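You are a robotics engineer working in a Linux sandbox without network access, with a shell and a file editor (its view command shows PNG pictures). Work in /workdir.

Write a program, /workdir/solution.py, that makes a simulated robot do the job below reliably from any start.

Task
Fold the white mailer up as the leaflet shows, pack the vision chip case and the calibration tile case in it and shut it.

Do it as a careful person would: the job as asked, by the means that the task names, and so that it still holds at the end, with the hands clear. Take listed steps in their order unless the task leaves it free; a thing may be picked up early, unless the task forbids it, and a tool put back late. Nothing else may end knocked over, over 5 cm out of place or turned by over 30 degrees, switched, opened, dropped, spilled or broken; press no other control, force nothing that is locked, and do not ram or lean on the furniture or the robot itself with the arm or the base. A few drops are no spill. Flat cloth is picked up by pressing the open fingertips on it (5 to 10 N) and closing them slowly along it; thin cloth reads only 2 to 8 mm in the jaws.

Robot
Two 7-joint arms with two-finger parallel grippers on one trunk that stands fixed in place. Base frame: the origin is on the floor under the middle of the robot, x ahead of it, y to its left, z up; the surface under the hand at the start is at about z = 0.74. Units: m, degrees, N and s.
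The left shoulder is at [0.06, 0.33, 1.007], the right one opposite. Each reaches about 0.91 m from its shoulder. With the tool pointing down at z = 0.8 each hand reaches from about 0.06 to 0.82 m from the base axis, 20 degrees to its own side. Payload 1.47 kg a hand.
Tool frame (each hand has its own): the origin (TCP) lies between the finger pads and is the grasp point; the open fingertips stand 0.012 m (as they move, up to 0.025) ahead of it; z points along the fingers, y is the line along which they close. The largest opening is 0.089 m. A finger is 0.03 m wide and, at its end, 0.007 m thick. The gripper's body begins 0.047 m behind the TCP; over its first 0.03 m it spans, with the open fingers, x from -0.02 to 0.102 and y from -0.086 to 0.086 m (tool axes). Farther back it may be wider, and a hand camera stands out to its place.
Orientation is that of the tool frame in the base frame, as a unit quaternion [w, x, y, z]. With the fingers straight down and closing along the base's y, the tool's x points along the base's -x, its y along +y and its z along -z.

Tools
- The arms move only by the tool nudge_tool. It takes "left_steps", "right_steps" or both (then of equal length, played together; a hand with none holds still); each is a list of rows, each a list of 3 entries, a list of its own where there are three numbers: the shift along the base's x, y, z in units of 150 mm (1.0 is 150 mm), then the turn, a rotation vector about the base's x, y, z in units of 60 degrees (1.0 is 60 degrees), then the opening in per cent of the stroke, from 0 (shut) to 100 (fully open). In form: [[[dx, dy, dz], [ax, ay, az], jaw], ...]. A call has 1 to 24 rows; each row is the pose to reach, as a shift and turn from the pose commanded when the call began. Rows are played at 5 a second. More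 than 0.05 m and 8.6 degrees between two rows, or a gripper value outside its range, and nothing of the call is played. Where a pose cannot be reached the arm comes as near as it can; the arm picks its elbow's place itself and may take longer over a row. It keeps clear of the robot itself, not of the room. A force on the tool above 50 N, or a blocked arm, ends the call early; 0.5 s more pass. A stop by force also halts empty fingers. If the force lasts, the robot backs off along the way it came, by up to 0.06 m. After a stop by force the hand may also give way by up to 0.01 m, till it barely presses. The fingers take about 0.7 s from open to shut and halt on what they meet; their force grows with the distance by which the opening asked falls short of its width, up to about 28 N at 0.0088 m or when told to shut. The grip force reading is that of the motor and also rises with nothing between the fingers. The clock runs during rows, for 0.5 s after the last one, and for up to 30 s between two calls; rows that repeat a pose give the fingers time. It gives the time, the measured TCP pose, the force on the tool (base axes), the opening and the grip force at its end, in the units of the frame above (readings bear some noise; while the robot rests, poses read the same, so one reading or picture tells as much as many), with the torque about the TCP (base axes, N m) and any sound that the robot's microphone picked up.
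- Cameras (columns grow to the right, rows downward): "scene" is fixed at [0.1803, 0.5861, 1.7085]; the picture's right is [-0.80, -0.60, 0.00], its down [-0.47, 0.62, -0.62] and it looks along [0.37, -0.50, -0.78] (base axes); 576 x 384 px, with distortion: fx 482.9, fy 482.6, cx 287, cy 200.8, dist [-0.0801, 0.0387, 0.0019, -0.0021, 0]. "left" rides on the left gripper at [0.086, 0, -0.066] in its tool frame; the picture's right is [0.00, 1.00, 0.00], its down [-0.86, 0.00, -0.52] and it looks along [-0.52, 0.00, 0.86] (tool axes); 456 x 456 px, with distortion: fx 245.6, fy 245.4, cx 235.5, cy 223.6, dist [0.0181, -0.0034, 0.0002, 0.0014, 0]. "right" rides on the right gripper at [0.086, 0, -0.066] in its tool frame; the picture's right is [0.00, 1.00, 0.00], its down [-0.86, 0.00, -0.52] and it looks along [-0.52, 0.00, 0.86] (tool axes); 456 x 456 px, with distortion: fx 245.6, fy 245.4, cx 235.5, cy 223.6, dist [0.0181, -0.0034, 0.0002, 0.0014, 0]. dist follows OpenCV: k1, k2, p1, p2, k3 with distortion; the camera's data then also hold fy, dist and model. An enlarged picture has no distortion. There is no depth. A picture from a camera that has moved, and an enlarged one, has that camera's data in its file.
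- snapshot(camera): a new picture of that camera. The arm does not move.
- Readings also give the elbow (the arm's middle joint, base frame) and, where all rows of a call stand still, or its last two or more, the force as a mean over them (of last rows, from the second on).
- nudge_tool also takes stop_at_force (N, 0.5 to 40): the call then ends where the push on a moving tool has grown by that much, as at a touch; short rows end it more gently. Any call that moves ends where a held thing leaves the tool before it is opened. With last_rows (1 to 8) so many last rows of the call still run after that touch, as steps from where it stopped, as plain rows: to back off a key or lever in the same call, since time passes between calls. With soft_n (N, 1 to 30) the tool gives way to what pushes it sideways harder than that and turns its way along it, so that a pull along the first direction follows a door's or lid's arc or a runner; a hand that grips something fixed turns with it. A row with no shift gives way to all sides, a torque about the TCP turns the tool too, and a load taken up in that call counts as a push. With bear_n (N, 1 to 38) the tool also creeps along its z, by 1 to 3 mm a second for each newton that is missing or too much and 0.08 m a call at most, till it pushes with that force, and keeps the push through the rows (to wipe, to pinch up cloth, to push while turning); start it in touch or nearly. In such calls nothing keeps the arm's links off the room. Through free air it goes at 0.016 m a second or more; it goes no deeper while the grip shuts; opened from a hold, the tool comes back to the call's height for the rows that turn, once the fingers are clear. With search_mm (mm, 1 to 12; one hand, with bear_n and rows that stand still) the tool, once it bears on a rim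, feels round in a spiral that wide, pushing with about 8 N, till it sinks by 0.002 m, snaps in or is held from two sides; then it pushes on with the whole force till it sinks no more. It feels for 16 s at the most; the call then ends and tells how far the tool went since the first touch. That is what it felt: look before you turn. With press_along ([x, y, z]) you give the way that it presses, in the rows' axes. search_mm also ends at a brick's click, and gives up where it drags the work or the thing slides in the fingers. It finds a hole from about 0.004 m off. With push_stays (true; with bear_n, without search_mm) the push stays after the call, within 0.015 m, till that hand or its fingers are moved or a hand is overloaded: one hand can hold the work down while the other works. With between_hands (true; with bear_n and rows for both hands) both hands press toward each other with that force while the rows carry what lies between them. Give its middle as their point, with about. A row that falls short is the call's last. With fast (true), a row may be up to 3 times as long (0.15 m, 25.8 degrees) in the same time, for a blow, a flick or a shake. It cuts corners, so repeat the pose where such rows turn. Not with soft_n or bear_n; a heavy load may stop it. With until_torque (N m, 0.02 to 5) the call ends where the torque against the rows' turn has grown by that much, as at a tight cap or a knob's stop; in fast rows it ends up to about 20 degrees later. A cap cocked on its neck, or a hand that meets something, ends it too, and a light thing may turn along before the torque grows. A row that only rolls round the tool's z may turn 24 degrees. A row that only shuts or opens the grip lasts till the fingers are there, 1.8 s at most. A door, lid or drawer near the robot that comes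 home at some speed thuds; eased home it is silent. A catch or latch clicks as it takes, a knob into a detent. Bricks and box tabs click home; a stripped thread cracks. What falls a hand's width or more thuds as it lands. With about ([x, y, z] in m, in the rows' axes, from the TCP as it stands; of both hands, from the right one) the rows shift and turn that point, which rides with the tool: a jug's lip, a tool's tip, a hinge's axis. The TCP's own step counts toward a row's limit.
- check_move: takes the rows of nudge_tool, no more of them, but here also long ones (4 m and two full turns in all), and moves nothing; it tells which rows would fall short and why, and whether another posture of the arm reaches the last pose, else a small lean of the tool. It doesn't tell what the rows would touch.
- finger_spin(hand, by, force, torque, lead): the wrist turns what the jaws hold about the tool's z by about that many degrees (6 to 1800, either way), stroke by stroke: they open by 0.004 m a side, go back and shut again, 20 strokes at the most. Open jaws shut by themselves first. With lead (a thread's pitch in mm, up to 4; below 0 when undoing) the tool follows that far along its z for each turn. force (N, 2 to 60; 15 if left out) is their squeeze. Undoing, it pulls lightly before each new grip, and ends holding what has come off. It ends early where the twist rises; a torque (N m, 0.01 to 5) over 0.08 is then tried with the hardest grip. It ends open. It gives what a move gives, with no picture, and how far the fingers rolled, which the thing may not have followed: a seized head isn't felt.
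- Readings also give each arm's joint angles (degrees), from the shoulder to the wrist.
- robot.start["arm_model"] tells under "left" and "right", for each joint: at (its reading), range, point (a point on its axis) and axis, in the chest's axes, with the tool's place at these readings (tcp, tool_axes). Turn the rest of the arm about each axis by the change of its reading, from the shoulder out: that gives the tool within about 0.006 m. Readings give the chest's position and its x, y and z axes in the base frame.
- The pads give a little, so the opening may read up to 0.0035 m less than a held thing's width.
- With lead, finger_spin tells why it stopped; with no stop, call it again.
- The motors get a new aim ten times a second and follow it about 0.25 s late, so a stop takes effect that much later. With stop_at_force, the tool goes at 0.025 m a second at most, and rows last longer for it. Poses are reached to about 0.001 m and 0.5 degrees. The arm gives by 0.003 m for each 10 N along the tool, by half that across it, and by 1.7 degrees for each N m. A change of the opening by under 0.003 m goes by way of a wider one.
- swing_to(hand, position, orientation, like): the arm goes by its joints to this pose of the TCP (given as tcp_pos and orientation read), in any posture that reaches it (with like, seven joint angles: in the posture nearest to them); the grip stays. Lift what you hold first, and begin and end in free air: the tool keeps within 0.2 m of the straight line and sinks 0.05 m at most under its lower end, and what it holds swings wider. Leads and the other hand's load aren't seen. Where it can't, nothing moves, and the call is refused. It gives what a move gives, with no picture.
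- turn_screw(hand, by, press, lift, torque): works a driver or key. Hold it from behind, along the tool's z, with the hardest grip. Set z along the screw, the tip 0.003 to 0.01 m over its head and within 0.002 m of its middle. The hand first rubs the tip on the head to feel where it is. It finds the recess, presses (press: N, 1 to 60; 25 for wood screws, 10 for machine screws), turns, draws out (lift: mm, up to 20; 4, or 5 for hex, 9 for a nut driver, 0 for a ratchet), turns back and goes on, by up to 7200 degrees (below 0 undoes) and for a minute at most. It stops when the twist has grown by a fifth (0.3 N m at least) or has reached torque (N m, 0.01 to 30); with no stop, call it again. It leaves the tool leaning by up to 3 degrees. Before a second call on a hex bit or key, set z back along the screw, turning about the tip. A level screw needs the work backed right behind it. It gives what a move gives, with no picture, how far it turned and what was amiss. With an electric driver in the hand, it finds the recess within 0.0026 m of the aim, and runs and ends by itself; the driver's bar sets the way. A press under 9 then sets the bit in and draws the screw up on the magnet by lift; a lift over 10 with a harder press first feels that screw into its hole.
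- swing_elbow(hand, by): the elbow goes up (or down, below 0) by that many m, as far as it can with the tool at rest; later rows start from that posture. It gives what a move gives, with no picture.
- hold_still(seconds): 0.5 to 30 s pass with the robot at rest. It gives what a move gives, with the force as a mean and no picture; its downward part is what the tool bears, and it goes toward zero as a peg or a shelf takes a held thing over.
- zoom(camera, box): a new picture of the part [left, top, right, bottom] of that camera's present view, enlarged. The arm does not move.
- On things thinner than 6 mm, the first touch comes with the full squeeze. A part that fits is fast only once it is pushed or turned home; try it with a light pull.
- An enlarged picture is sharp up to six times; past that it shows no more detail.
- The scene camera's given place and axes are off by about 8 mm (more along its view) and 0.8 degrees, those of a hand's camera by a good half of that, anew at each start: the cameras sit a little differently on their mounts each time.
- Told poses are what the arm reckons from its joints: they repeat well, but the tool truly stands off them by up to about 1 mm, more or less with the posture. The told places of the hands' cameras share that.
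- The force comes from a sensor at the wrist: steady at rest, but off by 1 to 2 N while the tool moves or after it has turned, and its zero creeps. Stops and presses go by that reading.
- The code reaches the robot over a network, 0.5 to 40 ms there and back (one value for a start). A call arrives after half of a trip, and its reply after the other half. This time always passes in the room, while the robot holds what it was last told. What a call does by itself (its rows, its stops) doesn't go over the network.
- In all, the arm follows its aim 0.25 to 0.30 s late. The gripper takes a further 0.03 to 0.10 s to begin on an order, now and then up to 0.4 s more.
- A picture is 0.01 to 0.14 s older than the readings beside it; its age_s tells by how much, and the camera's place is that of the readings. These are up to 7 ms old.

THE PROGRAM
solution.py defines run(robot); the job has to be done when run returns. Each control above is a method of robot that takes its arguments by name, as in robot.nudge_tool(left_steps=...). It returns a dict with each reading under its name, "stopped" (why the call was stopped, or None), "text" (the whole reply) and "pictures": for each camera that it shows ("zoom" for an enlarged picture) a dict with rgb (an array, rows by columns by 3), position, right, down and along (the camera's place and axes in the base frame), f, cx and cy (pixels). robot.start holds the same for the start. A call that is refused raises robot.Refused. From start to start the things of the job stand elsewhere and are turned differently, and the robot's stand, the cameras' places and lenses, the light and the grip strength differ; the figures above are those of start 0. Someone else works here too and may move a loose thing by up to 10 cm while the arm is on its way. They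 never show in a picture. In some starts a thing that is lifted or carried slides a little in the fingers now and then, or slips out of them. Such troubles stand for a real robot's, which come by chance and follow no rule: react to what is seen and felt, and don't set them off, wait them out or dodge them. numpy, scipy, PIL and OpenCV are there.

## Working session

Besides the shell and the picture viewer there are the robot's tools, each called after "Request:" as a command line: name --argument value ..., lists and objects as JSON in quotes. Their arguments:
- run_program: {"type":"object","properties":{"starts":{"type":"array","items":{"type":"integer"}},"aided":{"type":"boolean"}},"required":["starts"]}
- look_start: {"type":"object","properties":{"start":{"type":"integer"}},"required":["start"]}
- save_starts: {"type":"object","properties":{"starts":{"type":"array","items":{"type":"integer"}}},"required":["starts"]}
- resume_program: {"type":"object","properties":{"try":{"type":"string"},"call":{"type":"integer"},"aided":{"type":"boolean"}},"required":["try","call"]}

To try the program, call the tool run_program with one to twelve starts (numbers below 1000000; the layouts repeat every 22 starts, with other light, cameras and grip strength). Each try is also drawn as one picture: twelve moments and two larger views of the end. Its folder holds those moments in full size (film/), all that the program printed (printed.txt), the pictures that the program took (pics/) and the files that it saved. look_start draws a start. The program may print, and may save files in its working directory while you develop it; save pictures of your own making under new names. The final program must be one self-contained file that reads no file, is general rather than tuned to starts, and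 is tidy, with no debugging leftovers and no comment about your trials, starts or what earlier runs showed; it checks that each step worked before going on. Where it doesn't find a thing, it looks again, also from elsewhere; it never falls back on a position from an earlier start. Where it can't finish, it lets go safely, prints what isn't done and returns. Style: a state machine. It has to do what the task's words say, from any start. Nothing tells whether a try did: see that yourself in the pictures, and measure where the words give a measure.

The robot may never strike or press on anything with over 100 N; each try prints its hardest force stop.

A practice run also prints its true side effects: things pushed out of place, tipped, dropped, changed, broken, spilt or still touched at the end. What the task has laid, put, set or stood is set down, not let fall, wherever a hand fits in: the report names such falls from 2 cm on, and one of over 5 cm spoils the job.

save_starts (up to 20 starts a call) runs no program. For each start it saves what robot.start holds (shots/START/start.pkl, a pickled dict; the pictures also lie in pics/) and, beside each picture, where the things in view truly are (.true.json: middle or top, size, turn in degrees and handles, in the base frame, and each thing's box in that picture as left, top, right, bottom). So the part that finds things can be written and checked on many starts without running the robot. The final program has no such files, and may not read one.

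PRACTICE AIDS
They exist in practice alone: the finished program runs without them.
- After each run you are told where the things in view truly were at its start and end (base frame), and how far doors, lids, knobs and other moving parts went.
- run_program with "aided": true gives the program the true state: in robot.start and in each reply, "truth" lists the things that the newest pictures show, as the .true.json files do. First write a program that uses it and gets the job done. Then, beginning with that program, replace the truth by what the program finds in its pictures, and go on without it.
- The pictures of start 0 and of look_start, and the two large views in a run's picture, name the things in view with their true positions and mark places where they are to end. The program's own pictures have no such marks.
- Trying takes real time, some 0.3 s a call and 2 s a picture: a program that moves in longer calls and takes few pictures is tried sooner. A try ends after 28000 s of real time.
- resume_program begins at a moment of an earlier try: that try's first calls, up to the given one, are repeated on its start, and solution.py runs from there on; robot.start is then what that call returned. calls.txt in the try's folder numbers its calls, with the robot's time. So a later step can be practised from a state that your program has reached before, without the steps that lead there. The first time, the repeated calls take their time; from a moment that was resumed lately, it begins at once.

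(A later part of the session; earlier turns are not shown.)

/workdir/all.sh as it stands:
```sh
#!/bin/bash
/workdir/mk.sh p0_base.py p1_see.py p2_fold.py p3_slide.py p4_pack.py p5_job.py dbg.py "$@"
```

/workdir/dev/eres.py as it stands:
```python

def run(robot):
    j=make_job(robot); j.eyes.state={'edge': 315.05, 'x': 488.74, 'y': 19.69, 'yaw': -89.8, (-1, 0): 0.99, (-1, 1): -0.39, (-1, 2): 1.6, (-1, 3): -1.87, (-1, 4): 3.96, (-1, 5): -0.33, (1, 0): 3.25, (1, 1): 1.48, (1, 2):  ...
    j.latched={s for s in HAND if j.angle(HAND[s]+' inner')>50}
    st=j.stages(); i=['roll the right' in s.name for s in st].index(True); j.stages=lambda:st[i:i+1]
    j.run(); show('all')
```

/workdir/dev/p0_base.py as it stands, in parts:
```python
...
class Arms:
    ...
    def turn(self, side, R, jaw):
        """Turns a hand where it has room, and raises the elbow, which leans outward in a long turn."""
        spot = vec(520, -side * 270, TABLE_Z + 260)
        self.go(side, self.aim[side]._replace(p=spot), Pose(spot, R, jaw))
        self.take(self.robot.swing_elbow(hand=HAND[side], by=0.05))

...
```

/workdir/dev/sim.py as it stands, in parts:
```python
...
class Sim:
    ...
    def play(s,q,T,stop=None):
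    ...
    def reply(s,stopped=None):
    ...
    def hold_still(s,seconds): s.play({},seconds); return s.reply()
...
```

```bash
cd /workdir && sed -n 90,197p dev/sim.py; cat /tmp/j.py; cat dev/loc.py; cat res.py; nproc; free -g
```

```text
                    v=v if isinstance(v,tuple) else (v,v); s.set[i]=v[1]; s.peak[i]=v[1]/.63+8; d.qpos[s.qi[i]]=np.radians(v[0])
        for h in latch: d.eq_active[m.equality(h+' latch').id]=1
        s.q={};s.cmd={};s.jaw={};s.g={};s.hits={};s.frames=[];s.msg=[];s.every=None;s.next=0;s.view=(35,30,.55);s.span={h:[] for h in ARM}
        for h,a in ARM.items():
            s.q[h]=a['q0'].copy(); s.cmd[h]=(a['T'].copy(),a['R'].copy()); s.jaw[h]=s.g[h]=.04445
            for f in (1,-1): d.joint(f'{h}y{f}').qpos=.04445; d.joint(f'{h}z{f}').qpos=-.0123
        s.ai={h:m.actuator(h+'0').id for h in ARM}; s.gn=[m.geom(i).name for i in range(m.ngeom)]
        s.own=np.array([{2:0,4:1}.get(c,-1) for c in m.geom_contype])
        mujoco.mj_forward(m,d); s.play(s.q,.2); s.start=s.reply(); s.start['arm_model']=ARM
    def angles(s): return dict(zip(s.names,np.degrees(s.d.qpos[s.qi])))
    def crease(s,dt):
        m,d=s.m,s.d; th=np.degrees(d.qpos[s.qi]); s.peak=np.maximum(s.peak,th)
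        fast=.5*np.maximum(0,s.peak-11); s.set=np.maximum(s.set,fast); s.set+=np.maximum(0,.63*(th-8)*(th>12)-s.set)*dt/3.5
        m.jnt_stiffness[s.ji]=s.w*np.interp(s.peak,[13,30,60],[.225,.225,.19])/np.radians(np.maximum(12,s.peak-fast)); m.qpos_spring[s.qi]=np.radians(s.set)
        for h in ARM:
            e=m.equality(h+' latch').id
            if not d.eq_active[e] and np.linalg.norm(d.site(h+' inner').xpos-d.site(h+' slot').xpos)<.002: d.eq_active[e]=1; s.msg.append('heard: a click')
    def forces(s):
        m,d=s.m,s.d;F=np.zeros((2,3));f=np.zeros(6)
        if d.ncon:
          G=d.contact.geom
          for i in np.nonzero((s.own[G]>=0).any(1))[0]:
            mujoco.mj_contactForce(m,d,i,f); w=d.contact.frame[i].reshape(3,3).T@f[:3]; a,b=G[i]
            if s.own[a]>=0: F[s.own[a]]-=w
            if s.own[b]>=0: F[s.own[b]]+=w
            if s.own[a]<0: a,b=b,a
            if not any(k in s.gn[a] for k in(' pad',' fin')) or s.own[b]>=0:
                k=(s.gn[a],s.gn[b]); o=s.hits.get(k,(round(d.time,1),0)); s.hits[k]=(o[0],max(o[1],round(float(f[0]),1)))
        s.F=.7*getattr(s,'F',F)+.3*F; return dict(zip(('left','right'),s.F))
    def play(s,q,T,stop=None):
        n=max(1,int(round(T/.02))); q0=dict(s.q)
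        for i in range(1,n+1):
            for h in ARM:
                s.q[h]=q0[h]+(q.get(h,q0[h])-q0[h])*i/n; s.g[h]+=np.clip(s.jaw[h]-s.g[h],-.0013,.0013)
                s.d.ctrl[s.ai[h]:s.ai[h]+8]=[*s.q[h],s.g[h]]
            s.crease(.02); mujoco.mj_step(s.m,s.d,10); F=s.forces()
            if s.every and s.d.time>=s.next: s.next=s.d.time+s.every; s.shot()
            if stop and stop(F): return True
    def reply(s,stopped=None):
        d=s.d;r={'stopped':stopped,'clock':round(d.time,1),'text':'\n'.join(s.msg+[stopped or ''])+'\n','pictures':{}};s.msg=[];F=s.forces()
        for h in ARM:
            t=d.site(h+'tcp'); r.update({h+'_tcp_pos':t.xpos.round(4).tolist(),h+'_orientation':wq(t.xmat.reshape(3,3)),h+'_wrist_force':F[h].round(1).tolist(),h+'_grip_width':round(float(d.joint(h+'y1').qpos[0]+d.joint(h+'y-1').qpos[0]),4),h+'_joint angles':np.degrees(s.q[h]).round(1).tolist(),h+'_grip_force':abs(float(d.actuator(h+'g').force[0]))/2})
            s.span[h].append(np.degrees(s.q[h]))
        def th(n,b):
            R=d.body(b).xmat.reshape(3,3); return dict(name=n,centre=d.body(b).xpos.round(4).tolist(),yaw=round(float(np.degrees(np.arctan2(R[1,0],R[0,0]))),1),tilt=round(float(np.degrees(np.arccos(min(1,R[2,2]))))))
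        r['truth']=[th('white mailer','floor')]+[th(n,n) for n in s.cases]+[dict(name='white mailer '+TN[n],now=round(float(v),1)) for n,v in s.angles().items()]
        return r
    def hold_still(s,seconds): s.play({},seconds); return s.reply()
    def swing_to(s,hand,position,orientation,like=None):
        w,x,y,z=orientation;R=Rotation.from_quat([x,y,z,w]).as_matrix();p=np.array(position)
        q,e=ik(hand,np.radians(like) if like is not None else s.q[hand],p,R,100)
        if e>1e-3: raise Refused('no way')
        s.play({hand:q},max(.5,abs(q-s.q[hand]).max()/1.0)); s.play({},.5); s.cmd[hand]=(p,R); return s.reply()
    def nudge_tool(s,left_steps=None,right_steps=None,stop_at_force=None):
        rows={h:r for h,r in (('left',left_steps),('right',right_steps)) if r}; c0=dict(s.cmd); F0=s.forces(); st=None
        for i in range(len(next(iter(rows.values())))):
            q={};T=.2
            for h,r in rows.items():
                p=c0[h][0]+np.array(r[i][0])*.15;R=Rotation.from_rotvec(np.array(r[i][1])*60,degrees=True).as_matrix()@c0[h][1]
                q[h],e=ik(h,s.q[h],p,R); dist=np.linalg.norm(p-s.cmd[h][0])
                if e>2e-3 and not any('reach' in x for x in s.msg): s.msg.append(f'{h} hand out of reach {e:.3f} {np.degrees(q[h]).round()}')
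                j=r[i][2]*.0004445 if r[i][2]>0 else -.004
                if dist<1e-6 and np.allclose(R,s.cmd[h][1]): T=max(T,abs(j-s.jaw[h])/.065)
                T=max(T,abs(q[h]-s.q[h]).max()/1.0,dist/.025 if stop_at_force else 0); s.cmd[h]=(p,R); s.jaw[h]=j
            if s.play(q,T,lambda F:any(np.linalg.norm(F[h]-F0[h])>(stop_at_force or 999) or np.linalg.norm(F[h])>50 for h in rows)):
                st="as much as was asked" if stop_at_force else 'force over 50 N'
                for h in rows: s.cmd[h]=fk(h,s.q[h])[:2]
                break
        s.play({},.5); return s.reply(st)
    def polys(s,cam=None):
        m,d=s.m,s.d
        if not hasattr(s,'_p'):
            s._p={}
                if m.geom_group[g]==3 or s.gn[g][-4:] in('arm1','arm3'): continue
                z=m.geom_size[g];t=m.geom_type[g];ring=[(np.cos(a),np.sin(a)) for a in np.arange(10)*np.pi/5]
                if t==7: i=m.geom_dataid[g]; v=m.mesh_vert[m.mesh_vertadr[i]:][:m.mesh_vertnum[i]].astype(float)
                elif t==6: v=np.array([(a,b,c) for a in(1,-1) for b in(1,-1) for c in (1,-1)])*z
                else: v=np.array([(a*z[0],b*z[0],c*z[1]) for a,b in ring for c in(1,-1)]+([(a*z[0]*.6,b*z[0]*.6,c*(z[1]+z[0]*.85)) for a,b in ring for c in(1,-1)] if t==3 else []))
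                H=ConvexHull(v);f={}
                for sx,e in zip(H.simplices,H.equations): f.setdefault(tuple(e[:3].round(2)+0.),[e[:3],set()])[1].update(sx)
                s._p[g]=[(n,v[list(i)]) for n,i in f.values()]
        for g,fs in s._p.items():
            if cam and s.own[g]==(cam[3]=='right'): continue
            for n,v in fs: yield R@n,v@R.T+d.geom_xpos[g],np.ones(3)*.8 if cam and (s.gn[g] in PANELS or 'tab-' in s.gn[g] or 'tab0' in s.gn[g]) else m.geom_rgba[g,:3]
    def snapshot(s,camera):
        t=s.d.site(camera+'tcp'); R=t.xmat.reshape(3,3); o=t.xpos+R@[.086,0,-.066]; C=np.array([[0,1,0],[-.855,0,-.518],[-.518,0,.855]])@R.T
        im=s.shot(W=456,H=456,cam=(o,C,245.6,camera)); r=s.reply()
        return {'truth':r['truth'],'pictures':{camera:dict(rgb=im,position=o,right=C[0],down=C[1],along=C[2],f=245.6,fy=245.6,cx=228,cy=228,dist=[0]*5)}}
    def shot(s,view=None,W=400,H=330,cam=None):
        az,el,dist=view or s.view; c=s.d.body('floor').xpos+[0,0,.08]; a=-rz(az-90)@vec(cos(el),0,sin(el)); o=c-a*2; r=np.cross(a,[0,0,1]);r/=np.linalg.norm(r);C=np.array([r,np.cross(a,r),a]);f=W*2/dist
        if cam: o,C,f,_=cam
        im=np.full((H,W,3),40,np.uint8);Z=np.full((H,W),9.);X,Y=np.meshgrid((np.arange(W)-W/2)/f,(np.arange(H)-H/2)/f)
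        for n,v,col in s.polys(cam):
            v=(v-o)@C.T;nc=C@n;k=nc@v[0]
            if k>=-1e-3 or v[:,2].max()<.05: continue
            if v[:,2].min()<.05:
                a,b=v[v[:,2]>=.05],v[v[:,2]<.05]; v=np.vstack([a]+[p+(q-p)*(.05-p[2])/(q[2]-p[2]) for p in a for q in b])
            uv=cv2.convexHull(np.round((v[:,:2]/v[:,2:]*f+[W/2,H/2])*16).astype(np.int32)); lo=np.maximum(uv.min((0,1))//16,0);hi=np.minimum(uv.max((0,1))//16+2,[W,H])
            if (hi<=lo).any(): continue
            sl=np.s_[lo[1]:hi[1],lo[0]:hi[0]];M=np.zeros((hi[1]-lo[1],hi[0]-lo[0]),np.uint8);uv=(uv-lo*16).astype(np.int32);cv2.fillConvexPoly(M,uv,1,shift=4);cv2.polylines(M,[uv],True,2,shift=4)
            z=np.clip(k/(nc[0]*X[sl]+nc[1]*Y[sl]+nc[2]-1e-9),v[:,2].min(),v[:,2].max());ok=(M>0)&(z<Z[sl]);Z[sl][ok]=z[ok];cc=255*col*(.7+.3*n@[-.4,-.3,.85]);im[sl][ok]=cc;im[sl][ok&(M==2)]=cc*(1 if cam else .6)
        if cam: return im
        cv2.putText(im,f'{s.d.time:.1f}',(3,12),0,.4,(255,255,0)); s.frames.append(im)
    def film(s,n=12,cols=4):
        F=[s.frames[int(i)] for i in np.linspace(0,len(s.frames)-1,min(n,len(s.frames)))]; F+=[F[0]*0]*(-len(F)%cols)
        cv2.imwrite('/workdir/view/a.png',np.vstack([np.hstack(F[i:i+cols]) for i in range(0,len(F),cols)])[...,::-1])
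exec(open('/workdir/dev/loc.py').read())
L={15:(440,18,-93,317,(693,212,-129),(658,-230,-127)),18:(666,-4,129,465,(657,337,-90),(827,-324,167)),8:(570,41,-92,446,(654,415,53),(701,-238,135)),13:(614,-94,119,358,(743,283,0),(454,-493,20))}[int(sys.argv[1])]
import os; os.chdir("/workdir/runs/loc"); LOG[0]=2
T0=time.time(); r=SIM.Sim(x=L[0],y=L[1],yaw=L[2],edge=L[3],cases={c.name:(c.size,p) for c,p in zip(CASES,L[4:])})
if len(sys.argv)<3: show=lambda *a:None
try: run(r)
finally: end(r)
import sys; sys.path.insert(0,'/workdir/dev')
import sim as SIM, mujoco
for f_ in ('p0_base.py','p1_see.py','p2_fold.py','p3_slide.py','p4_pack.py','p5_job.py','dbg.py'): exec(compile(open('/workdir/dev/'+f_).read(),f_,'exec'))
LOG[0]=1
def begin(every=.5,**k):
    global T0
    T0=time.time(); r=SIM.Sim(**k); A=Arms(r); CUR['arms']=A; note(r.start); f=Folder(A); f.box=true_frame(); f.ready(); r.every=every; r.span={h:[] for h in r.span}; return r,A,f
def end(r,n=12):
    log('hits',r.hits,'real',round(time.time()-T0)); log({h:(np.min(v,0).round(),np.max(v,0).round()) for h,v in r.span.items()})
    if r.frames: r.film(n)
def overlay(view,rgb,state,solids,known=None):
    lens=np.diag([*view.focal,1.]); lens[:2,2]=view.centre
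    im=cv2.resize(cv2.undistort(rgb['rgb'],lens,vec(*rgb['dist'])),None,fx=2,fy=2,interpolation=cv2.INTER_CUBIC)
    k=cv2.resize(np.uint8(view.open if known is None else known>.5),None,fx=2,fy=2); im[k==0]=im[k==0]*[.6,.8,.6]
    for s in solids: cv2.polylines(im,[cv2.convexHull(np.int32((view.project(state,s)*2+.5)*16))],True,(255,0,0),1,cv2.LINE_AA,4)
    return im
def sheet(ims,cols,w):
    ims=[cv2.resize(i,(w,w*i.shape[0]//i.shape[1]),interpolation=cv2.INTER_AREA) for i in ims]; ims+=[ims[0]*0]*(-len(ims)%cols)
    cv2.imwrite('/workdir/view/a.png',np.vstack([np.hstack(ims[i:i+cols]) for i in range(0,len(ims),cols)])[...,::-1])
"""res.py RUN LOOKNO FIRST_STAGE_WORDS NSTAGES : builds solution.py that resumes after that look; prints the call number"""
import sys,pickle,re,subprocess
run,n,first,count=sys.argv[1],int(sys.argv[2]),sys.argv[3],int(sys.argv[4])
d=pickle.load(open(f'/workdir/runs/{run}/look{n:02}.pkl','rb')); S={k:round(float(v),2) for k,v in d['state'].items()}
clock=float(re.search(rf'^ look{n} ([\d.]+)',open(f'/workdir/runs/{run}/log.txt').read(),re.M).group(1))
call=[int(l.split()[0]) for l in open(f'/workdir/runs/{run}/calls.txt') if l[0].isdigit() and float(l.split()[1])>clock+.15][0]
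open('/workdir/dev/eres.py','w').write(f'''
def run(robot):
    j=make_job(robot); j.eyes.state={S!r}; j.folder.box=frame_of(j.eyes.state); j.has_room=True; CUR['n']={n}
    j.latched={{s for s in HAND if j.angle(HAND[s]+' inner')>50}}
    st=j.stages(); i=[{first!r} in s.name for s in st].index(True); j.stages=lambda:st[i:i+{count}]
    j.run(); show('all')
''')
subprocess.run(['/workdir/all.sh','eres.py']); print('call',call)
2
               total        used        free      shared  buff/cache   available
Mem:               3           0           3           0           0           3
Swap:              0           0           0
```

```bash
cd /workdir && python3 - <<'E'
p='/workdir/dev/sim.py'; s=open(p).read()
if 'swing_elbow' not in s:
    s=s.replace("    def hold_still(s,seconds)","    def swing_elbow(s,hand,by): s.play({},.5); return s.reply()\n    def hold_still(s,seconds)")
    open(p,'w').write(s)
E
./all.sh; (python3 /tmp/j.py 8 > /tmp/j8.txt 2>&1 &) ; python3 /tmp/j.py 18 > /tmp/j18.txt 2>&1; sleep 5; cut -c1-200 /tmp/j8.txt | tail -60; echo; cut -c1-200 /tmp/j18.txt | tail -70
```

```text
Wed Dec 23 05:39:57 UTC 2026
 j right [-81 -19 120 143 -32 7 -14] None
 j right [-105 -24 141 131 2 13 -50] None
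 look8 221.1 [534.3 16.6 -86.7] err [0.3 0 0] mis0.003 back=73/74 front=91/95
 look9 237.1 [535.5 19.9 -90.2] err [0.5 0.1 0] mis0.003 back=74/74 front=86/90
== fold the left ears in -9.0 101.0
 j left [14 24 10 124 100 17 51] None
 j left [14 24 10 124 100 17 51] None
 look10 279.4 [534.8 20 -90] err [0 -0.1 0.1] mis0.001 back=73/73 front=87/90 lfe=74/82 lbe=75/87
== fold the right ears in -9.0 -4.0
 j right [24 26 4 121 103 16 54] None
 j right [24 26 4 121 103 16 54] None
 look11 316.5 [534.4 20.3 -89.9] err [-0.1 -0.1 0.1] mis0.002 back=73/73 front=86/90 rfe=82/82 rbe=76/87
== raise the right side wall -10.0 -13.0
 look12 345.2 [534.7 20.3 -89.9] err [-0 0.1 0] mis0.001 back=73/73 ro=47/48
== roll the right inner wall in -8.0 9.0
 ! 379.7 [heard: a click]
 press [0 0 -3] [-3.8 -1.5 5.9]
 press [-1.1 -0.4 -6] [-6.7 -2.7 12.3]
 press [-3.1 -1.2 -9] [-6.6 -2.6 16.3]
 press [-5 -2 -11.3] [-5 -1.9 18]
 press [-6.5 -2.6 -13] [-4.2 -1.8 19.8]
 look13 401.8 [533.5 20 -91.1] err [-2.2 0.4 -0.2] mis0.005 back=87/88 ro=88/90
== raise the left side wall 5.0 -8.0
 look14 430.5 [532.8 20 -90.3] err [-1.9 0.4 -0.2] mis0.005 back=83/84 lo=48/48
== roll the left inner wall in 0.0 -4.0
 j left [1 11 10 131 -5 34 -166] None
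 ! 459.7 [heard: a click]
 press [0 0 -3] [-4 1.4 6.6]
 press [-1.2 0.4 -6] [-6.7 2.3 13.1]
 press [-3.1 1.1 -9] [-6.8 2.5 17.7]
 press [-5.1 1.8 -10.9] [-3.8 1.4 17.7]
 press [-6.3 2.2 -12.7] [-4.2 1.6 21]
 look15 477.6 [532.6 19.6 -90.1] err [-2.5 -0.1 0] mis0.005 back=83/84 lo=88/89
== pack the vision chip case -6.0 -6.0
 case16 blue mis0.01 [654 413.9 53.1] err [-0 -1.1 0.1]
 case17 blue mis0.01 [654.3 415.2 52.9] err [0.3 0.2 -0.1]
 look18 516.9 [532.6 19.7 -90.1] err [-2.6 0 0] mis0.007 back=83/84
 case19 blue mis0.00 [535.6 54.9 179.8] err [-0.8 1 -0.1]
== pack the calibration tile case -6.0 -6.0
 case20 black mis0.01 [622.3 -334.5 135.9] err [0.4 0.9 0.8]
 case21 black mis0.01 [621.5 -334.8 135.1] err [-0.4 0.6 0]
 look22 555.8 [532.7 19.7 -90.1] err [-2.6 0 0] mis0.007 back=83/84
 case23 black mis0.01 [537.4 -14.9 179.9] err [-0.2 -0.6 0]
== fold the tuck flap -8.0 -5.0
 look24 588.4 [530.6 150.1 -90] err [-4.2 -0.1 0.1] mis0.009 back=82/84 tuck=63/56
== fold the left lid wing 3.0 -2.0
 look25 629.0 [532.1 150.5 -89.7] err [-3 -0.1 0.4] mis0.004 back=87/87 lid=-3/-0 lw=92/94
== fold the right lid wing -10.0 2.0
 look26 669.4 [531.8 151 -89.8] err [-3.4 0 -0] mis0.002 back=89/88 lid=-2/-0 rw=91/94
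== shut the lid -10.0 -11.0
 press [0 0 -3] [-1 0.5 1.6]
 press [-0.3 0.1 -6] [-1.1 0.6 2.5]
 press [-0.6 0.3 -8.8] [-2.7 2 8.3]
 press [-1.4 0.9 -9.9] [-2.1 1.5 9.3]
 press [-2 1.4 -10.7] [-1.7 1.1 10]
 look27 723.4 [534.6 148.1 -90.8] err [-0.1 -0.2 0] mis0.003 lid=91/92 tuck=88/87 front=81/84
 look28 728.4 [534.3 148.9 -90.7] err [-0.4 0.6 0.1] mis0.004 lid=90/92 tuck=88/87 front=81/84
The mailer is folded, packed and shut.
hits {(left palm, tuck): (128.5, 3.4), (left cam, tuck): (156.5, 1.3), (left cam, lid): (158.0, 0.6), (left palm, left wing): (162.8, 7.5)} real 128
{left: (([-56., -20., -17., 53., -112., 17., -166]), ([36., 68., 44., 149., 100., 109., 131])), right: (([-105., -58., -55., 55., -37., -12., -158]), ([82., 78., 141., 161., 103., 84., 118]))}

 j right [-59 -35 105 151 -30 -6 -4] None
 press [-14.6 7.2 -15.9] [5.9 -4.3 18]
 j right [-71 -43 117 148 -21 -14 -7] None
 j right [-86 -20 124 142 -26 5 -22] None
 j right [-108 -26 143 128 6 13 -56] None
 look12 337.0 [545.3 23.3 -84.4] err [0.8 0.1 0] mis0.002 back=74/74 front=92/95
 look13 353.3 [554.5 19.9 -90.2] err [0.5 0.1 0] mis0.003 back=74/74 front=86/90
== fold the left ears in -7.0 103.0
 j left [12 27 11 121 96 17 55] None
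 j left [12 27 11 121 96 17 55] None
 look14 395.6 [554.2 20 -90] err [0.5 -0 0.1] mis0.001 back=73/73 front=87/90 lfe=75/82 lbe=76/86
== fold the right ears in -8.0 -1.0
 j right [21 29 6 118 98 15 57] None
 j right [21 29 6 118 98 15 57] None
 look15 432.7 [553.7 20.4 -90] err [0.3 0 0] mis0.001 back=73/74 front=86/90 rfe=81/82 rbe=76/86
== raise the right side wall -7.0 -11.0
 look16 461.4 [554 20.2 -89.9] err [0.3 0.1 -0] mis0.001 back=73/73 ro=48/48
== roll the right inner wall in -6.0 12.0
 ! 495.7 [heard: a click]
 press [0 0 -3] [-3.7 -1.5 5.6]
 press [-1.1 -0.4 -6] [-6.2 -2.4 11.4]
 press [-2.9 -1.1 -9] [-6.5 -2.5 15.5]
 press [-4.8 -1.9 -11.5] [-5.4 -2 17.8]
 press [-6.4 -2.5 -13.3] [-4.2 -1.6 19.2]
 press [-7.6 -2.9 -14.7] [-3.2 -1.4 20.3]
 look17 518.5 [553.2 20 -91.1] err [-1.7 0.5 -0.2] mis0.006 back=87/88 ro=88/90
== raise the left side wall 4.0 -10.0
 look18 547.2 [552.1 19.8 -90.3] err [-1.6 0.4 -0.2] mis0.005 back=83/84 lo=48/48
== roll the left inner wall in 2.0 -1.0
 ! 576.5 [heard: a click]
 press [0 0 -3] [-4 1.4 6.4]
 press [-1.2 0.4 -6] [-6.9 2.2 12.4]
 press [-3.2 1.1 -9] [-6.8 2.4 17.1]
 press [-5.2 1.8 -11] [-4.5 1.6 17.8]
 press [-6.5 2.2 -12.9] [-4.1 1.4 19.6]
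 look19 594.3 [551.9 19.7 -90.1] err [-2.1 0.1 -0] mis0.006 back=83/84 lo=89/89
== pack the vision chip case -6.0 -2.0
 case20 blue mis0.01 [622 374.9 89.7] err [0 -0.8 -0.3]
 case21 blue mis0.01 [621.9 375.3 90.1] err [-0.1 -0.4 0.1]
 look22 633.0 [551.3 19.7 -90.1] err [-2.8 0.1 -0] mis0.007 back=82/84
 case23 blue mis0.00 [556.7 55 -0] err [-0.3 1.2 0.2]
== pack the calibration tile case -6.0 -2.0
 case24 black mis0.01 [622.5 -349.9 2.7] err [0.2 0.9 0.4]
 case25 black mis0.00 [622 -350.8 2.2] err [-0.3 -0 -0.1]
 look26 671.9 [552 19.7 -90.2] err [-2.2 0 -0.1] mis0.007 back=83/84
 case27 black mis0.01 [555.7 -14.9 1.2] err [-0.2 -0.5 1.3]
== fold the tuck flap -7.0 -5.0
Trouble: the tuck flap is not between the fingers
TROUBLE the tuck flap is not between the fingers
 look28 704.7 [552.6 152.3 -90.1] err [-3.8 0.1 0] mis0.006 back=85/87 tuck=2/-1
Trouble: still to do: fold the tuck flap
TROUBLE still to do: fold the tuck flap
== fold the tuck flap 1.0 0.0
 look29 735.5 [551 150.3 -90.1] err [-2.7 0.1 -0] mis0.009 back=83/84 tuck=64/58
== fold the left lid wing 5.0 9.0
 look30 775.8 [551.4 150.1 -89.7] err [-2.7 -0.2 0.4] mis0.004 back=86/87 lid=-1/-0 lw=91/94
== fold the right lid wing -10.0 10.0
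 look31 816.3 [551.3 151.2 -90] err [-2.9 0.2 -0.2] mis0.002 back=87/88 lid=-0/-0 rw=90/93
== shut the lid -8.0 -13.0
 press [0 0 -3] [-1 0.5 1.6]
 press [-0.3 0.1 -6] [-0.9 0.5 2.2]
 press [-0.6 0.3 -8.9] [-2.5 1.8 7.8]
 press [-1.3 0.8 -10.1] [-2.5 1.5 9.4]
 press [-2 1.3 -10.9] [-1.5 1 9.6]
 press [-2.5 1.6 -11.6] [-1.5 0.9 10.6]
 look32 870.7 [554.3 148.8 -90.8] err [0.3 -0.1 0.1] mis0.003 lid=91/93 tuck=88/87 front=81/84
 look33 875.7 [554 149.7 -90.8] err [0 0.8 0.1] mis0.004 lid=90/93 tuck=88/87 front=81/84
The mailer is folded, packed and shut.
hits {(left palm, tuck): (265.5, 9.7), (left palm, left wing): (472.8, 3.0)} real 170
{left: (([-56., -17., -18., 41., -117., 17., -163]), ([36., 75., 49., 145., 96., 110., 131])), right: (([-108., -59., -55., 47., -30., -13., -156]), ([82., 78., 143., 158., 98., 84., 130]))}
```

Request:
run_program --starts '[18,13,5,2]' --aided true

```text
start 18: the program ran to its end; ended at 861 s after 386 calls; force stops 0; side effects: none; picture: runs/039_start18/film.png
truly, at the start (base frame, m): white mailer middle [0.666, -0.004, 0.741], turned 129.0 degrees; vision chip case middle [0.657, 0.337, 0.749], turned -90.0 degrees; white mailer inside top [0.663, -0.007, 0.743], turned 129.0 degrees; calibration tile case middle [0.827, -0.324, 0.749], turned 167.0 degrees; white mailer right inner wall middle [0.54, 0.152, 0.741], turned to 0.0 degrees (shut 90.0, open 0.0); white mailer right wall top middle [0.561, 0.126, 0.741], turned to 0.0 degrees (shut 90.0, open 0.0); white mailer right back ear middle [0.518, 0.038, 0.741], turned to 0.0 degrees (shut 90.0, open 0.0); white mailer right outer wall middle [0.582, 0.1, 0.741], turned to -0.0 degrees (shut 90.0, open 0.0); white mailer right lid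 wing middle [0.455, -0.027, 0.741], turned to 0.0 degrees (shut 90.0, open 0.0); white mailer right front ear middle [0.655, 0.149, 0.741], turned to -0.0 degrees (shut 90.0, open 0.0); white mailer back wall middle [0.596, -0.061, 0.741], turned to -0.0 degrees (shut 90.0, open 0.0)
truly, at the end (base frame, m): white mailer left wall top middle [0.558, 0.248, 0.802], turned to 91.4 degrees (shut 90.0, open 0.0); white mailer left lid wing middle [0.559, 0.24, 0.778], turned to 89.0 degrees (shut 90.0, open 0.0); white mailer left outer wall middle [0.558, 0.252, 0.772], turned to 89.6 degrees (shut 90.0, open 0.0); white mailer left inner wall middle [0.558, 0.244, 0.772], turned to 87.9 degrees (shut 90.0, open 0.0); white mailer lid middle [0.558, 0.148, 0.8], turned to 91.5 degrees (shut 90.0, open 0.0); white mailer front wall middle [0.498, 0.149, 0.772], turned to 89.4 degrees (shut 90.0, open 0.0); white mailer tuck flap middle [0.501, 0.149, 0.771], turned to 88.0 degrees (shut 90.0, open 0.0); white mailer back wall middle [0.616, 0.147, 0.772], turned to 90.8 degrees (shut 90.0, open 0.0); white mailer right wall top middle [0.556, 0.048, 0.802], turned to 92.9 degrees (shut 90.0, open 0.0); white mailer right lid wing middle [0.557, 0.056, 0.778], turned to 89.9 degrees (shut 90.0, open 0.0); white mailer right inner wall middle [0.556, 0.052, 0.772], turned to 86.4 degrees (shut 90.0, open 0.0); white mailer right outer wall middle [0.556, 0.044, 0.772], turned to 89.6 degrees (shut 90.0, open 0.0)
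truly, parts that move: white mailer right inner wall turns from 90 (shut) to 0 (open) degrees: 0 at the start, 0 to 107.6 on the way, 86.4 at the end; white mailer right wall top turns from 90 (shut) to 0 (open) degrees: 0 at the start, 0 to 99.3 on the way, 92.9 at the end; white mailer right back ear turns from 90 (shut) to 0 (open) degrees: 0 at the start, 0 to 144.6 on the way, 89.5 at the end; white mailer right outer wall turns from 90 (shut) to 0 (open) degrees: -0 at the start, -0 to 90.5 on the way, 89.6 at the end; white mailer right lid wing turns from 90 (shut) to 0 (open) degrees: 0 at the start, 0 to 153.3 on the way, 89.9 at the end; white mailer right front ear turns from 90 (shut) to 0 (open) degrees: -0 at the start, -29.4 to 160.9 on the way, 89.5 at the end; white mailer back wall turns from 90 (shut) to 0 (open) degrees: -0 at the start, -3.3 to 131.9 on the way, 90.8 at the end; white mailer tuck flap turns from 90 (shut) to 0 (open) degrees: -0 at the start, -0.2 to 120.1 on the way, 88 at the end
The mailer is folded, packed and shut.

start 13: the program ran to its end; ended at 782 s after 351 calls; force stops 0; side effects: none; picture: runs/039_start13/film.png
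truly, at the start (base frame, m): white mailer middle [0.614, -0.094, 0.741], turned 119.0 degrees; vision chip case middle [0.743, 0.283, 0.749], turned -111.0 degrees; white mailer inside top [0.61, -0.096, 0.743], turned 119.0 degrees; calibration tile case middle [0.454, -0.493, 0.749], turned -24.0 degrees; white mailer tuck flap middle [0.384, -0.221, 0.741], turned to -0.0 degrees (shut 90.0, open 0.0); white mailer lid middle [0.458, -0.18, 0.741], turned to -0.0 degrees (shut 90.0, open 0.0); white mailer left lid wing middle [0.513, -0.281, 0.741], turned to 0.0 degrees (shut 90.0, open 0.0); white mailer right lid wing middle [0.402, -0.08, 0.741], turned to 0.0 degrees (shut 90.0, open 0.0); white mailer back wall middle [0.535, -0.138, 0.741], turned to -0.0 degrees (shut 90.0, open 0.0); white mailer left back ear middle [0.597, -0.248, 0.741], turned to 0.0 degrees (shut 90.0, open 0.0); white mailer right back ear middle [0.476, -0.027, 0.741], turned to 0.0 degrees (shut 90.0, open 0.0); scrap tray middle [0.68, 0.815, 0.751], turned -90.0 degrees; white mailer left outer wall middle [0.678, -0.212, 0.741], turned to -0.0 degrees (shut 90.0, open 0.0); white mailer right outer wall middle [0.549, 0.023, 0.741], turned to -0.0 degrees (shut 90.0, open 0.0); white mailer left wall top middle [0.695, -0.241, 0.741], turned to 0.0 degrees (shut 90.0, open 0.0); white mailer right wall top middle [0.533, 0.053, 0.741], turned to 0.0 degrees (shut 90.0, open 0.0)
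truly, at the end (base frame, m): white mailer left wall top middle [0.487, 0.249, 0.802], turned to 92.4 degrees (shut 90.0, open 0.0); white mailer left lid wing middle [0.487, 0.241, 0.778], turned to 90.3 degrees (shut 90.0, open 0.0); white mailer left outer wall middle [0.487, 0.252, 0.772], turned to 89.6 degrees (shut 90.0, open 0.0); white mailer left inner wall middle [0.487, 0.245, 0.772], turned to 86.9 degrees (shut 90.0, open 0.0); white mailer lid middle [0.485, 0.149, 0.8], turned to 91.1 degrees (shut 90.0, open 0.0); white mailer back wall middle [0.543, 0.148, 0.772], turned to 91.2 degrees (shut 90.0, open 0.0); white mailer front wall middle [0.426, 0.15, 0.772], turned to 89.1 degrees (shut 90.0, open 0.0); white mailer tuck flap middle [0.429, 0.15, 0.771], turned to 88.5 degrees (shut 90.0, open 0.0); white mailer right wall top middle [0.483, 0.049, 0.802], turned to 92.2 degrees (shut 90.0, open 0.0); white mailer right lid wing middle [0.483, 0.057, 0.778], turned to 89.2 degrees (shut 90.0, open 0.0); white mailer right inner wall middle [0.483, 0.052, 0.772], turned to 87.1 degrees (shut 90.0, open 0.0); white mailer right outer wall middle [0.483, 0.045, 0.772], turned to 89.6 degrees (shut 90.0, open 0.0)
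truly, parts that move: white mailer tuck flap turns from 90 (shut) to 0 (open) degrees: -0 at the start, -0.2 to 120.5 on the way, 88.5 at the end; white mailer lid turns from 90 (shut) to 0 (open) degrees: -0 at the start, -3.5 to 91.1 on the way, 91.1 at the end; white mailer left lid wing turns from 90 (shut) to 0 (open) degrees: 0 at the start, 0 to 154.2 on the way, 90.3 at the end; white mailer right lid wing turns from 90 (shut) to 0 (open) degrees: 0 at the start, 0 to 152.3 on the way, 89.2 at the end; white mailer back wall turns from 90 (shut) to 0 (open) degrees: -0 at the start, -3.9 to 133.2 on the way, 91.2 at the end; white mailer left back ear turns from 90 (shut) to 0 (open) degrees: 0 at the start, 0 to 144.6 on the way, 89.5 at the end; white mailer right back ear turns from 90 (shut) to 0 (open) degrees: 0 at the start, 0 to 144.4 on the way, 89.5 at the end; white mailer left outer wall turns from 90 (shut) to 0 (open) degrees: -0 at the start, -0 to 90.4 on the way, 89.6 at the end
The mailer is folded, packed and shut.

start 5: the program ran to its end; ended at 781 s after 355 calls; force stops 0; side effects: none; picture: runs/039_start5/film.png
truly, at the start (base frame, m): white mailer middle [0.464, -0.024, 0.741], turned -66.0 degrees; vision chip case middle [0.493, 0.294, 0.749], turned -170.0 degrees; white mailer inside top [0.467, -0.023, 0.743], turned -66.0 degrees; calibration tile case middle [0.675, -0.269, 0.749], turned -24.0 degrees; white mailer right front ear middle [0.434, -0.175, 0.741], turned to -0.0 degrees (shut 90.0, open 0.0); white mailer right inner wall middle [0.545, -0.208, 0.741], turned to 0.0 degrees (shut 90.0, open 0.0); white mailer right wall top middle [0.531, -0.178, 0.741], turned to 0.0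 degrees (shut 90.0, open 0.0); white mailer right outer wall middle [0.518, -0.147, 0.741], turned to -0.0 degrees (shut 90.0, open 0.0); white mailer left inner wall middle [0.383, 0.16, 0.741], turned to 0.0 degrees (shut 90.0, open 0.0); white mailer left wall top middle [0.396, 0.13, 0.741], turned to 0.0 degrees (shut 90.0, open 0.0); white mailer left outer wall middle [0.41, 0.099, 0.741], turned to -0.0 degrees (shut 90.0, open 0.0); white mailer left back ear middle [0.494, 0.127, 0.741], turned to 0.0 degrees (shut 90.0, open 0.0); white mailer right back ear middle [0.595, -0.104, 0.741], turned to 0.0 degrees (shut 90.0, open 0.0); white mailer front wall middle [0.382, -0.06, 0.741], turned to 0.0 degrees (shut 90.0, open 0.0); white mailer left front ear middle [0.332, 0.056, 0.741], turned to -0.0 degrees (shut 90.0, open 0.0); white mailer left lid wing middle [0.581, 0.152, 0.741], turned to 0.0 degrees (shut 90.0, open 0.0)
truly, at the end (base frame, m): white mailer left wall top middle [0.491, 0.255, 0.802], turned to 92.6 degrees (shut 90.0, open 0.0); white mailer left lid wing middle [0.491, 0.246, 0.778], turned to 92.5 degrees (shut 90.0, open 0.0); white mailer left outer wall middle [0.491, 0.258, 0.772], turned to 89.6 degrees (shut 90.0, open 0.0); white mailer left inner wall middle [0.491, 0.251, 0.772], turned to 86.7 degrees (shut 90.0, open 0.0); white mailer lid middle [0.491, 0.155, 0.8], turned to 91.1 degrees (shut 90.0, open 0.0); white mailer back wall middle [0.549, 0.154, 0.772], turned to 91.2 degrees (shut 90.0, open 0.0); white mailer front wall middle [0.431, 0.155, 0.772], turned to 89.1 degrees (shut 90.0, open 0.0); white mailer tuck flap middle [0.434, 0.155, 0.771], turned to 88.5 degrees (shut 90.0, open 0.0); white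 mailer right wall top middle [0.49, 0.054, 0.802], turned to 92.8 degrees (shut 90.0, open 0.0); white mailer right lid wing middle [0.491, 0.062, 0.778], turned to 89.0 degrees (shut 90.0, open 0.0); white mailer right inner wall middle [0.49, 0.058, 0.772], turned to 86.6 degrees (shut 90.0, open 0.0); white mailer right outer wall middle [0.49, 0.051, 0.772], turned to 89.6 degrees (shut 90.0, open 0.0)
truly, parts that move: white mailer right front ear turns from 90 (shut) to 0 (open) degrees: -0 at the start, -27.9 to 161.1 on the way, 89.5 at the end; white mailer right inner wall turns from 90 (shut) to 0 (open) degrees: 0 at the start, 0 to 109.8 on the way, 86.6 at the end; white mailer right wall top turns from 90 (shut) to 0 (open) degrees: 0 at the start, 0 to 99.4 on the way, 92.8 at the end; white mailer right outer wall turns from 90 (shut) to 0 (open) degrees: -0 at the start, -0 to 90.5 on the way, 89.6 at the end; white mailer left inner wall turns from 90 (shut) to 0 (open) degrees: 0 at the start, 0 to 107.4 on the way, 86.7 at the end; white mailer left wall top turns from 90 (shut) to 0 (open) degrees: 0 at the start, 0 to 99.3 on the way, 92.6 at the end; white mailer left outer wall turns from 90 (shut) to 0 (open) degrees: -0 at the start, -0 to 90.4 on the way, 89.6 at the end; white mailer left back ear turns from 90 (shut) to 0 (open) degrees: 0 at the start, 0 to 147.8 on the way, 89.5 at the end
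The mailer is folded, packed and shut.

start 2: the program ran to its end; ended at 776 s after 358 calls; force stops 0; side effects: none; picture: runs/039_start2/film.png
truly, at the start (base frame, m): white mailer middle [0.432, 0.032, 0.741], turned -91.0 degrees; vision chip case middle [0.533, 0.439, 0.749], turned -28.0 degrees; white mailer inside top [0.436, 0.032, 0.743], turned -91.0 degrees; calibration tile case middle [0.56, -0.304, 0.749], turned -4.0 degrees; white mailer right inner wall middle [0.428, -0.169, 0.741], turned to 0.0 degrees (shut 90.0, open 0.0); white mailer right wall top middle [0.429, -0.136, 0.741], turned to 0.0 degrees (shut 90.0, open 0.0); white mailer left inner wall middle [0.436, 0.233, 0.741], turned to 0.0 degrees (shut 90.0, open 0.0); white mailer right outer wall middle [0.43, -0.102, 0.741], turned to -0.0 degrees (shut 90.0, open 0.0); white mailer left wall top middle [0.435, 0.2, 0.741], turned to 0.0 degrees (shut 90.0, open 0.0); white mailer left outer wall middle [0.435, 0.166, 0.741], turned to -0.0 degrees (shut 90.0, open 0.0); white mailer right back ear middle [0.518, -0.096, 0.741], turned to 0.0 degrees (shut 90.0, open 0.0); white mailer right front ear middle [0.342, -0.092, 0.741], turned to -0.0 degrees (shut 90.0, open 0.0); white mailer left back ear middle [0.523, 0.157, 0.741], turned to 0.0 degrees (shut 90.0, open 0.0); white mailer left front ear middle [0.346, 0.16, 0.741], turned to -0.0 degrees (shut 90.0, open 0.0); white mailer right lid wing middle [0.608, -0.086, 0.741], turned to 0.0 degrees (shut 90.0, open 0.0); white mailer left lid wing middle [0.613, 0.143, 0.741], turned to 0.0 degrees (shut 90.0, open 0.0)
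truly, at the end (base frame, m): white mailer left wall top middle [0.49, 0.254, 0.802], turned to 92.8 degrees (shut 90.0, open 0.0); white mailer left lid wing middle [0.49, 0.245, 0.778], turned to 90.2 degrees (shut 90.0, open 0.0); white mailer left outer wall middle [0.49, 0.257, 0.772], turned to 89.6 degrees (shut 90.0, open 0.0); white mailer left inner wall middle [0.49, 0.25, 0.772], turned to 86.6 degrees (shut 90.0, open 0.0); white mailer lid middle [0.488, 0.153, 0.8], turned to 91.1 degrees (shut 90.0, open 0.0); white mailer back wall middle [0.546, 0.152, 0.772], turned to 91.2 degrees (shut 90.0, open 0.0); white mailer front wall middle [0.428, 0.154, 0.772], turned to 89.1 degrees (shut 90.0, open 0.0); white mailer tuck flap middle [0.431, 0.154, 0.771], turned to 88.5 degrees (shut 90.0, open 0.0); white mailer right wall top middle [0.486, 0.053, 0.802], turned to 93.2 degrees (shut 90.0, open 0.0); white mailer right lid wing middle [0.486, 0.061, 0.778], turned to 89.0 degrees (shut 90.0, open 0.0); white mailer right inner wall middle [0.486, 0.057, 0.772], turned to 86.1 degrees (shut 90.0, open 0.0); white mailer right outer wall middle [0.486, 0.05, 0.772], turned to 89.6 degrees (shut 90.0, open 0.0)
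truly, parts that move: white mailer right inner wall turns from 90 (shut) to 0 (open) degrees: 0 at the start, 0 to 109.3 on the way, 86.1 at the end; white mailer right wall top turns from 90 (shut) to 0 (open) degrees: 0 at the start, 0 to 99.2 on the way, 93.2 at the end; white mailer left inner wall turns from 90 (shut) to 0 (open) degrees: 0 at the start, 0 to 107.7 on the way, 86.6 at the end; white mailer right outer wall turns from 90 (shut) to 0 (open) degrees: -0 at the start, -0 to 90.4 on the way, 89.6 at the end; white mailer left wall top turns from 90 (shut) to 0 (open) degrees: 0 at the start, 0 to 98.6 on the way, 92.8 at the end; white mailer left outer wall turns from 90 (shut) to 0 (open) degrees: -0 at the start, -0 to 90.4 on the way, 89.6 at the end; white mailer right back ear turns from 90 (shut) to 0 (open) degrees: 0 at the start, 0 to 144.8 on the way, 89.5 at the end; white mailer right front ear turns from 90 (shut) to 0 (open) degrees: -0 at the start, -24.6 to 161 on the way, 89.5 at the end
Trouble: a move was stopped in row 11 (left hand): the held thing left the tool; the commanded pose is now the measured one
Trouble: still to do: pack the vision chip case
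The mailer is folded, packed and shut.
```

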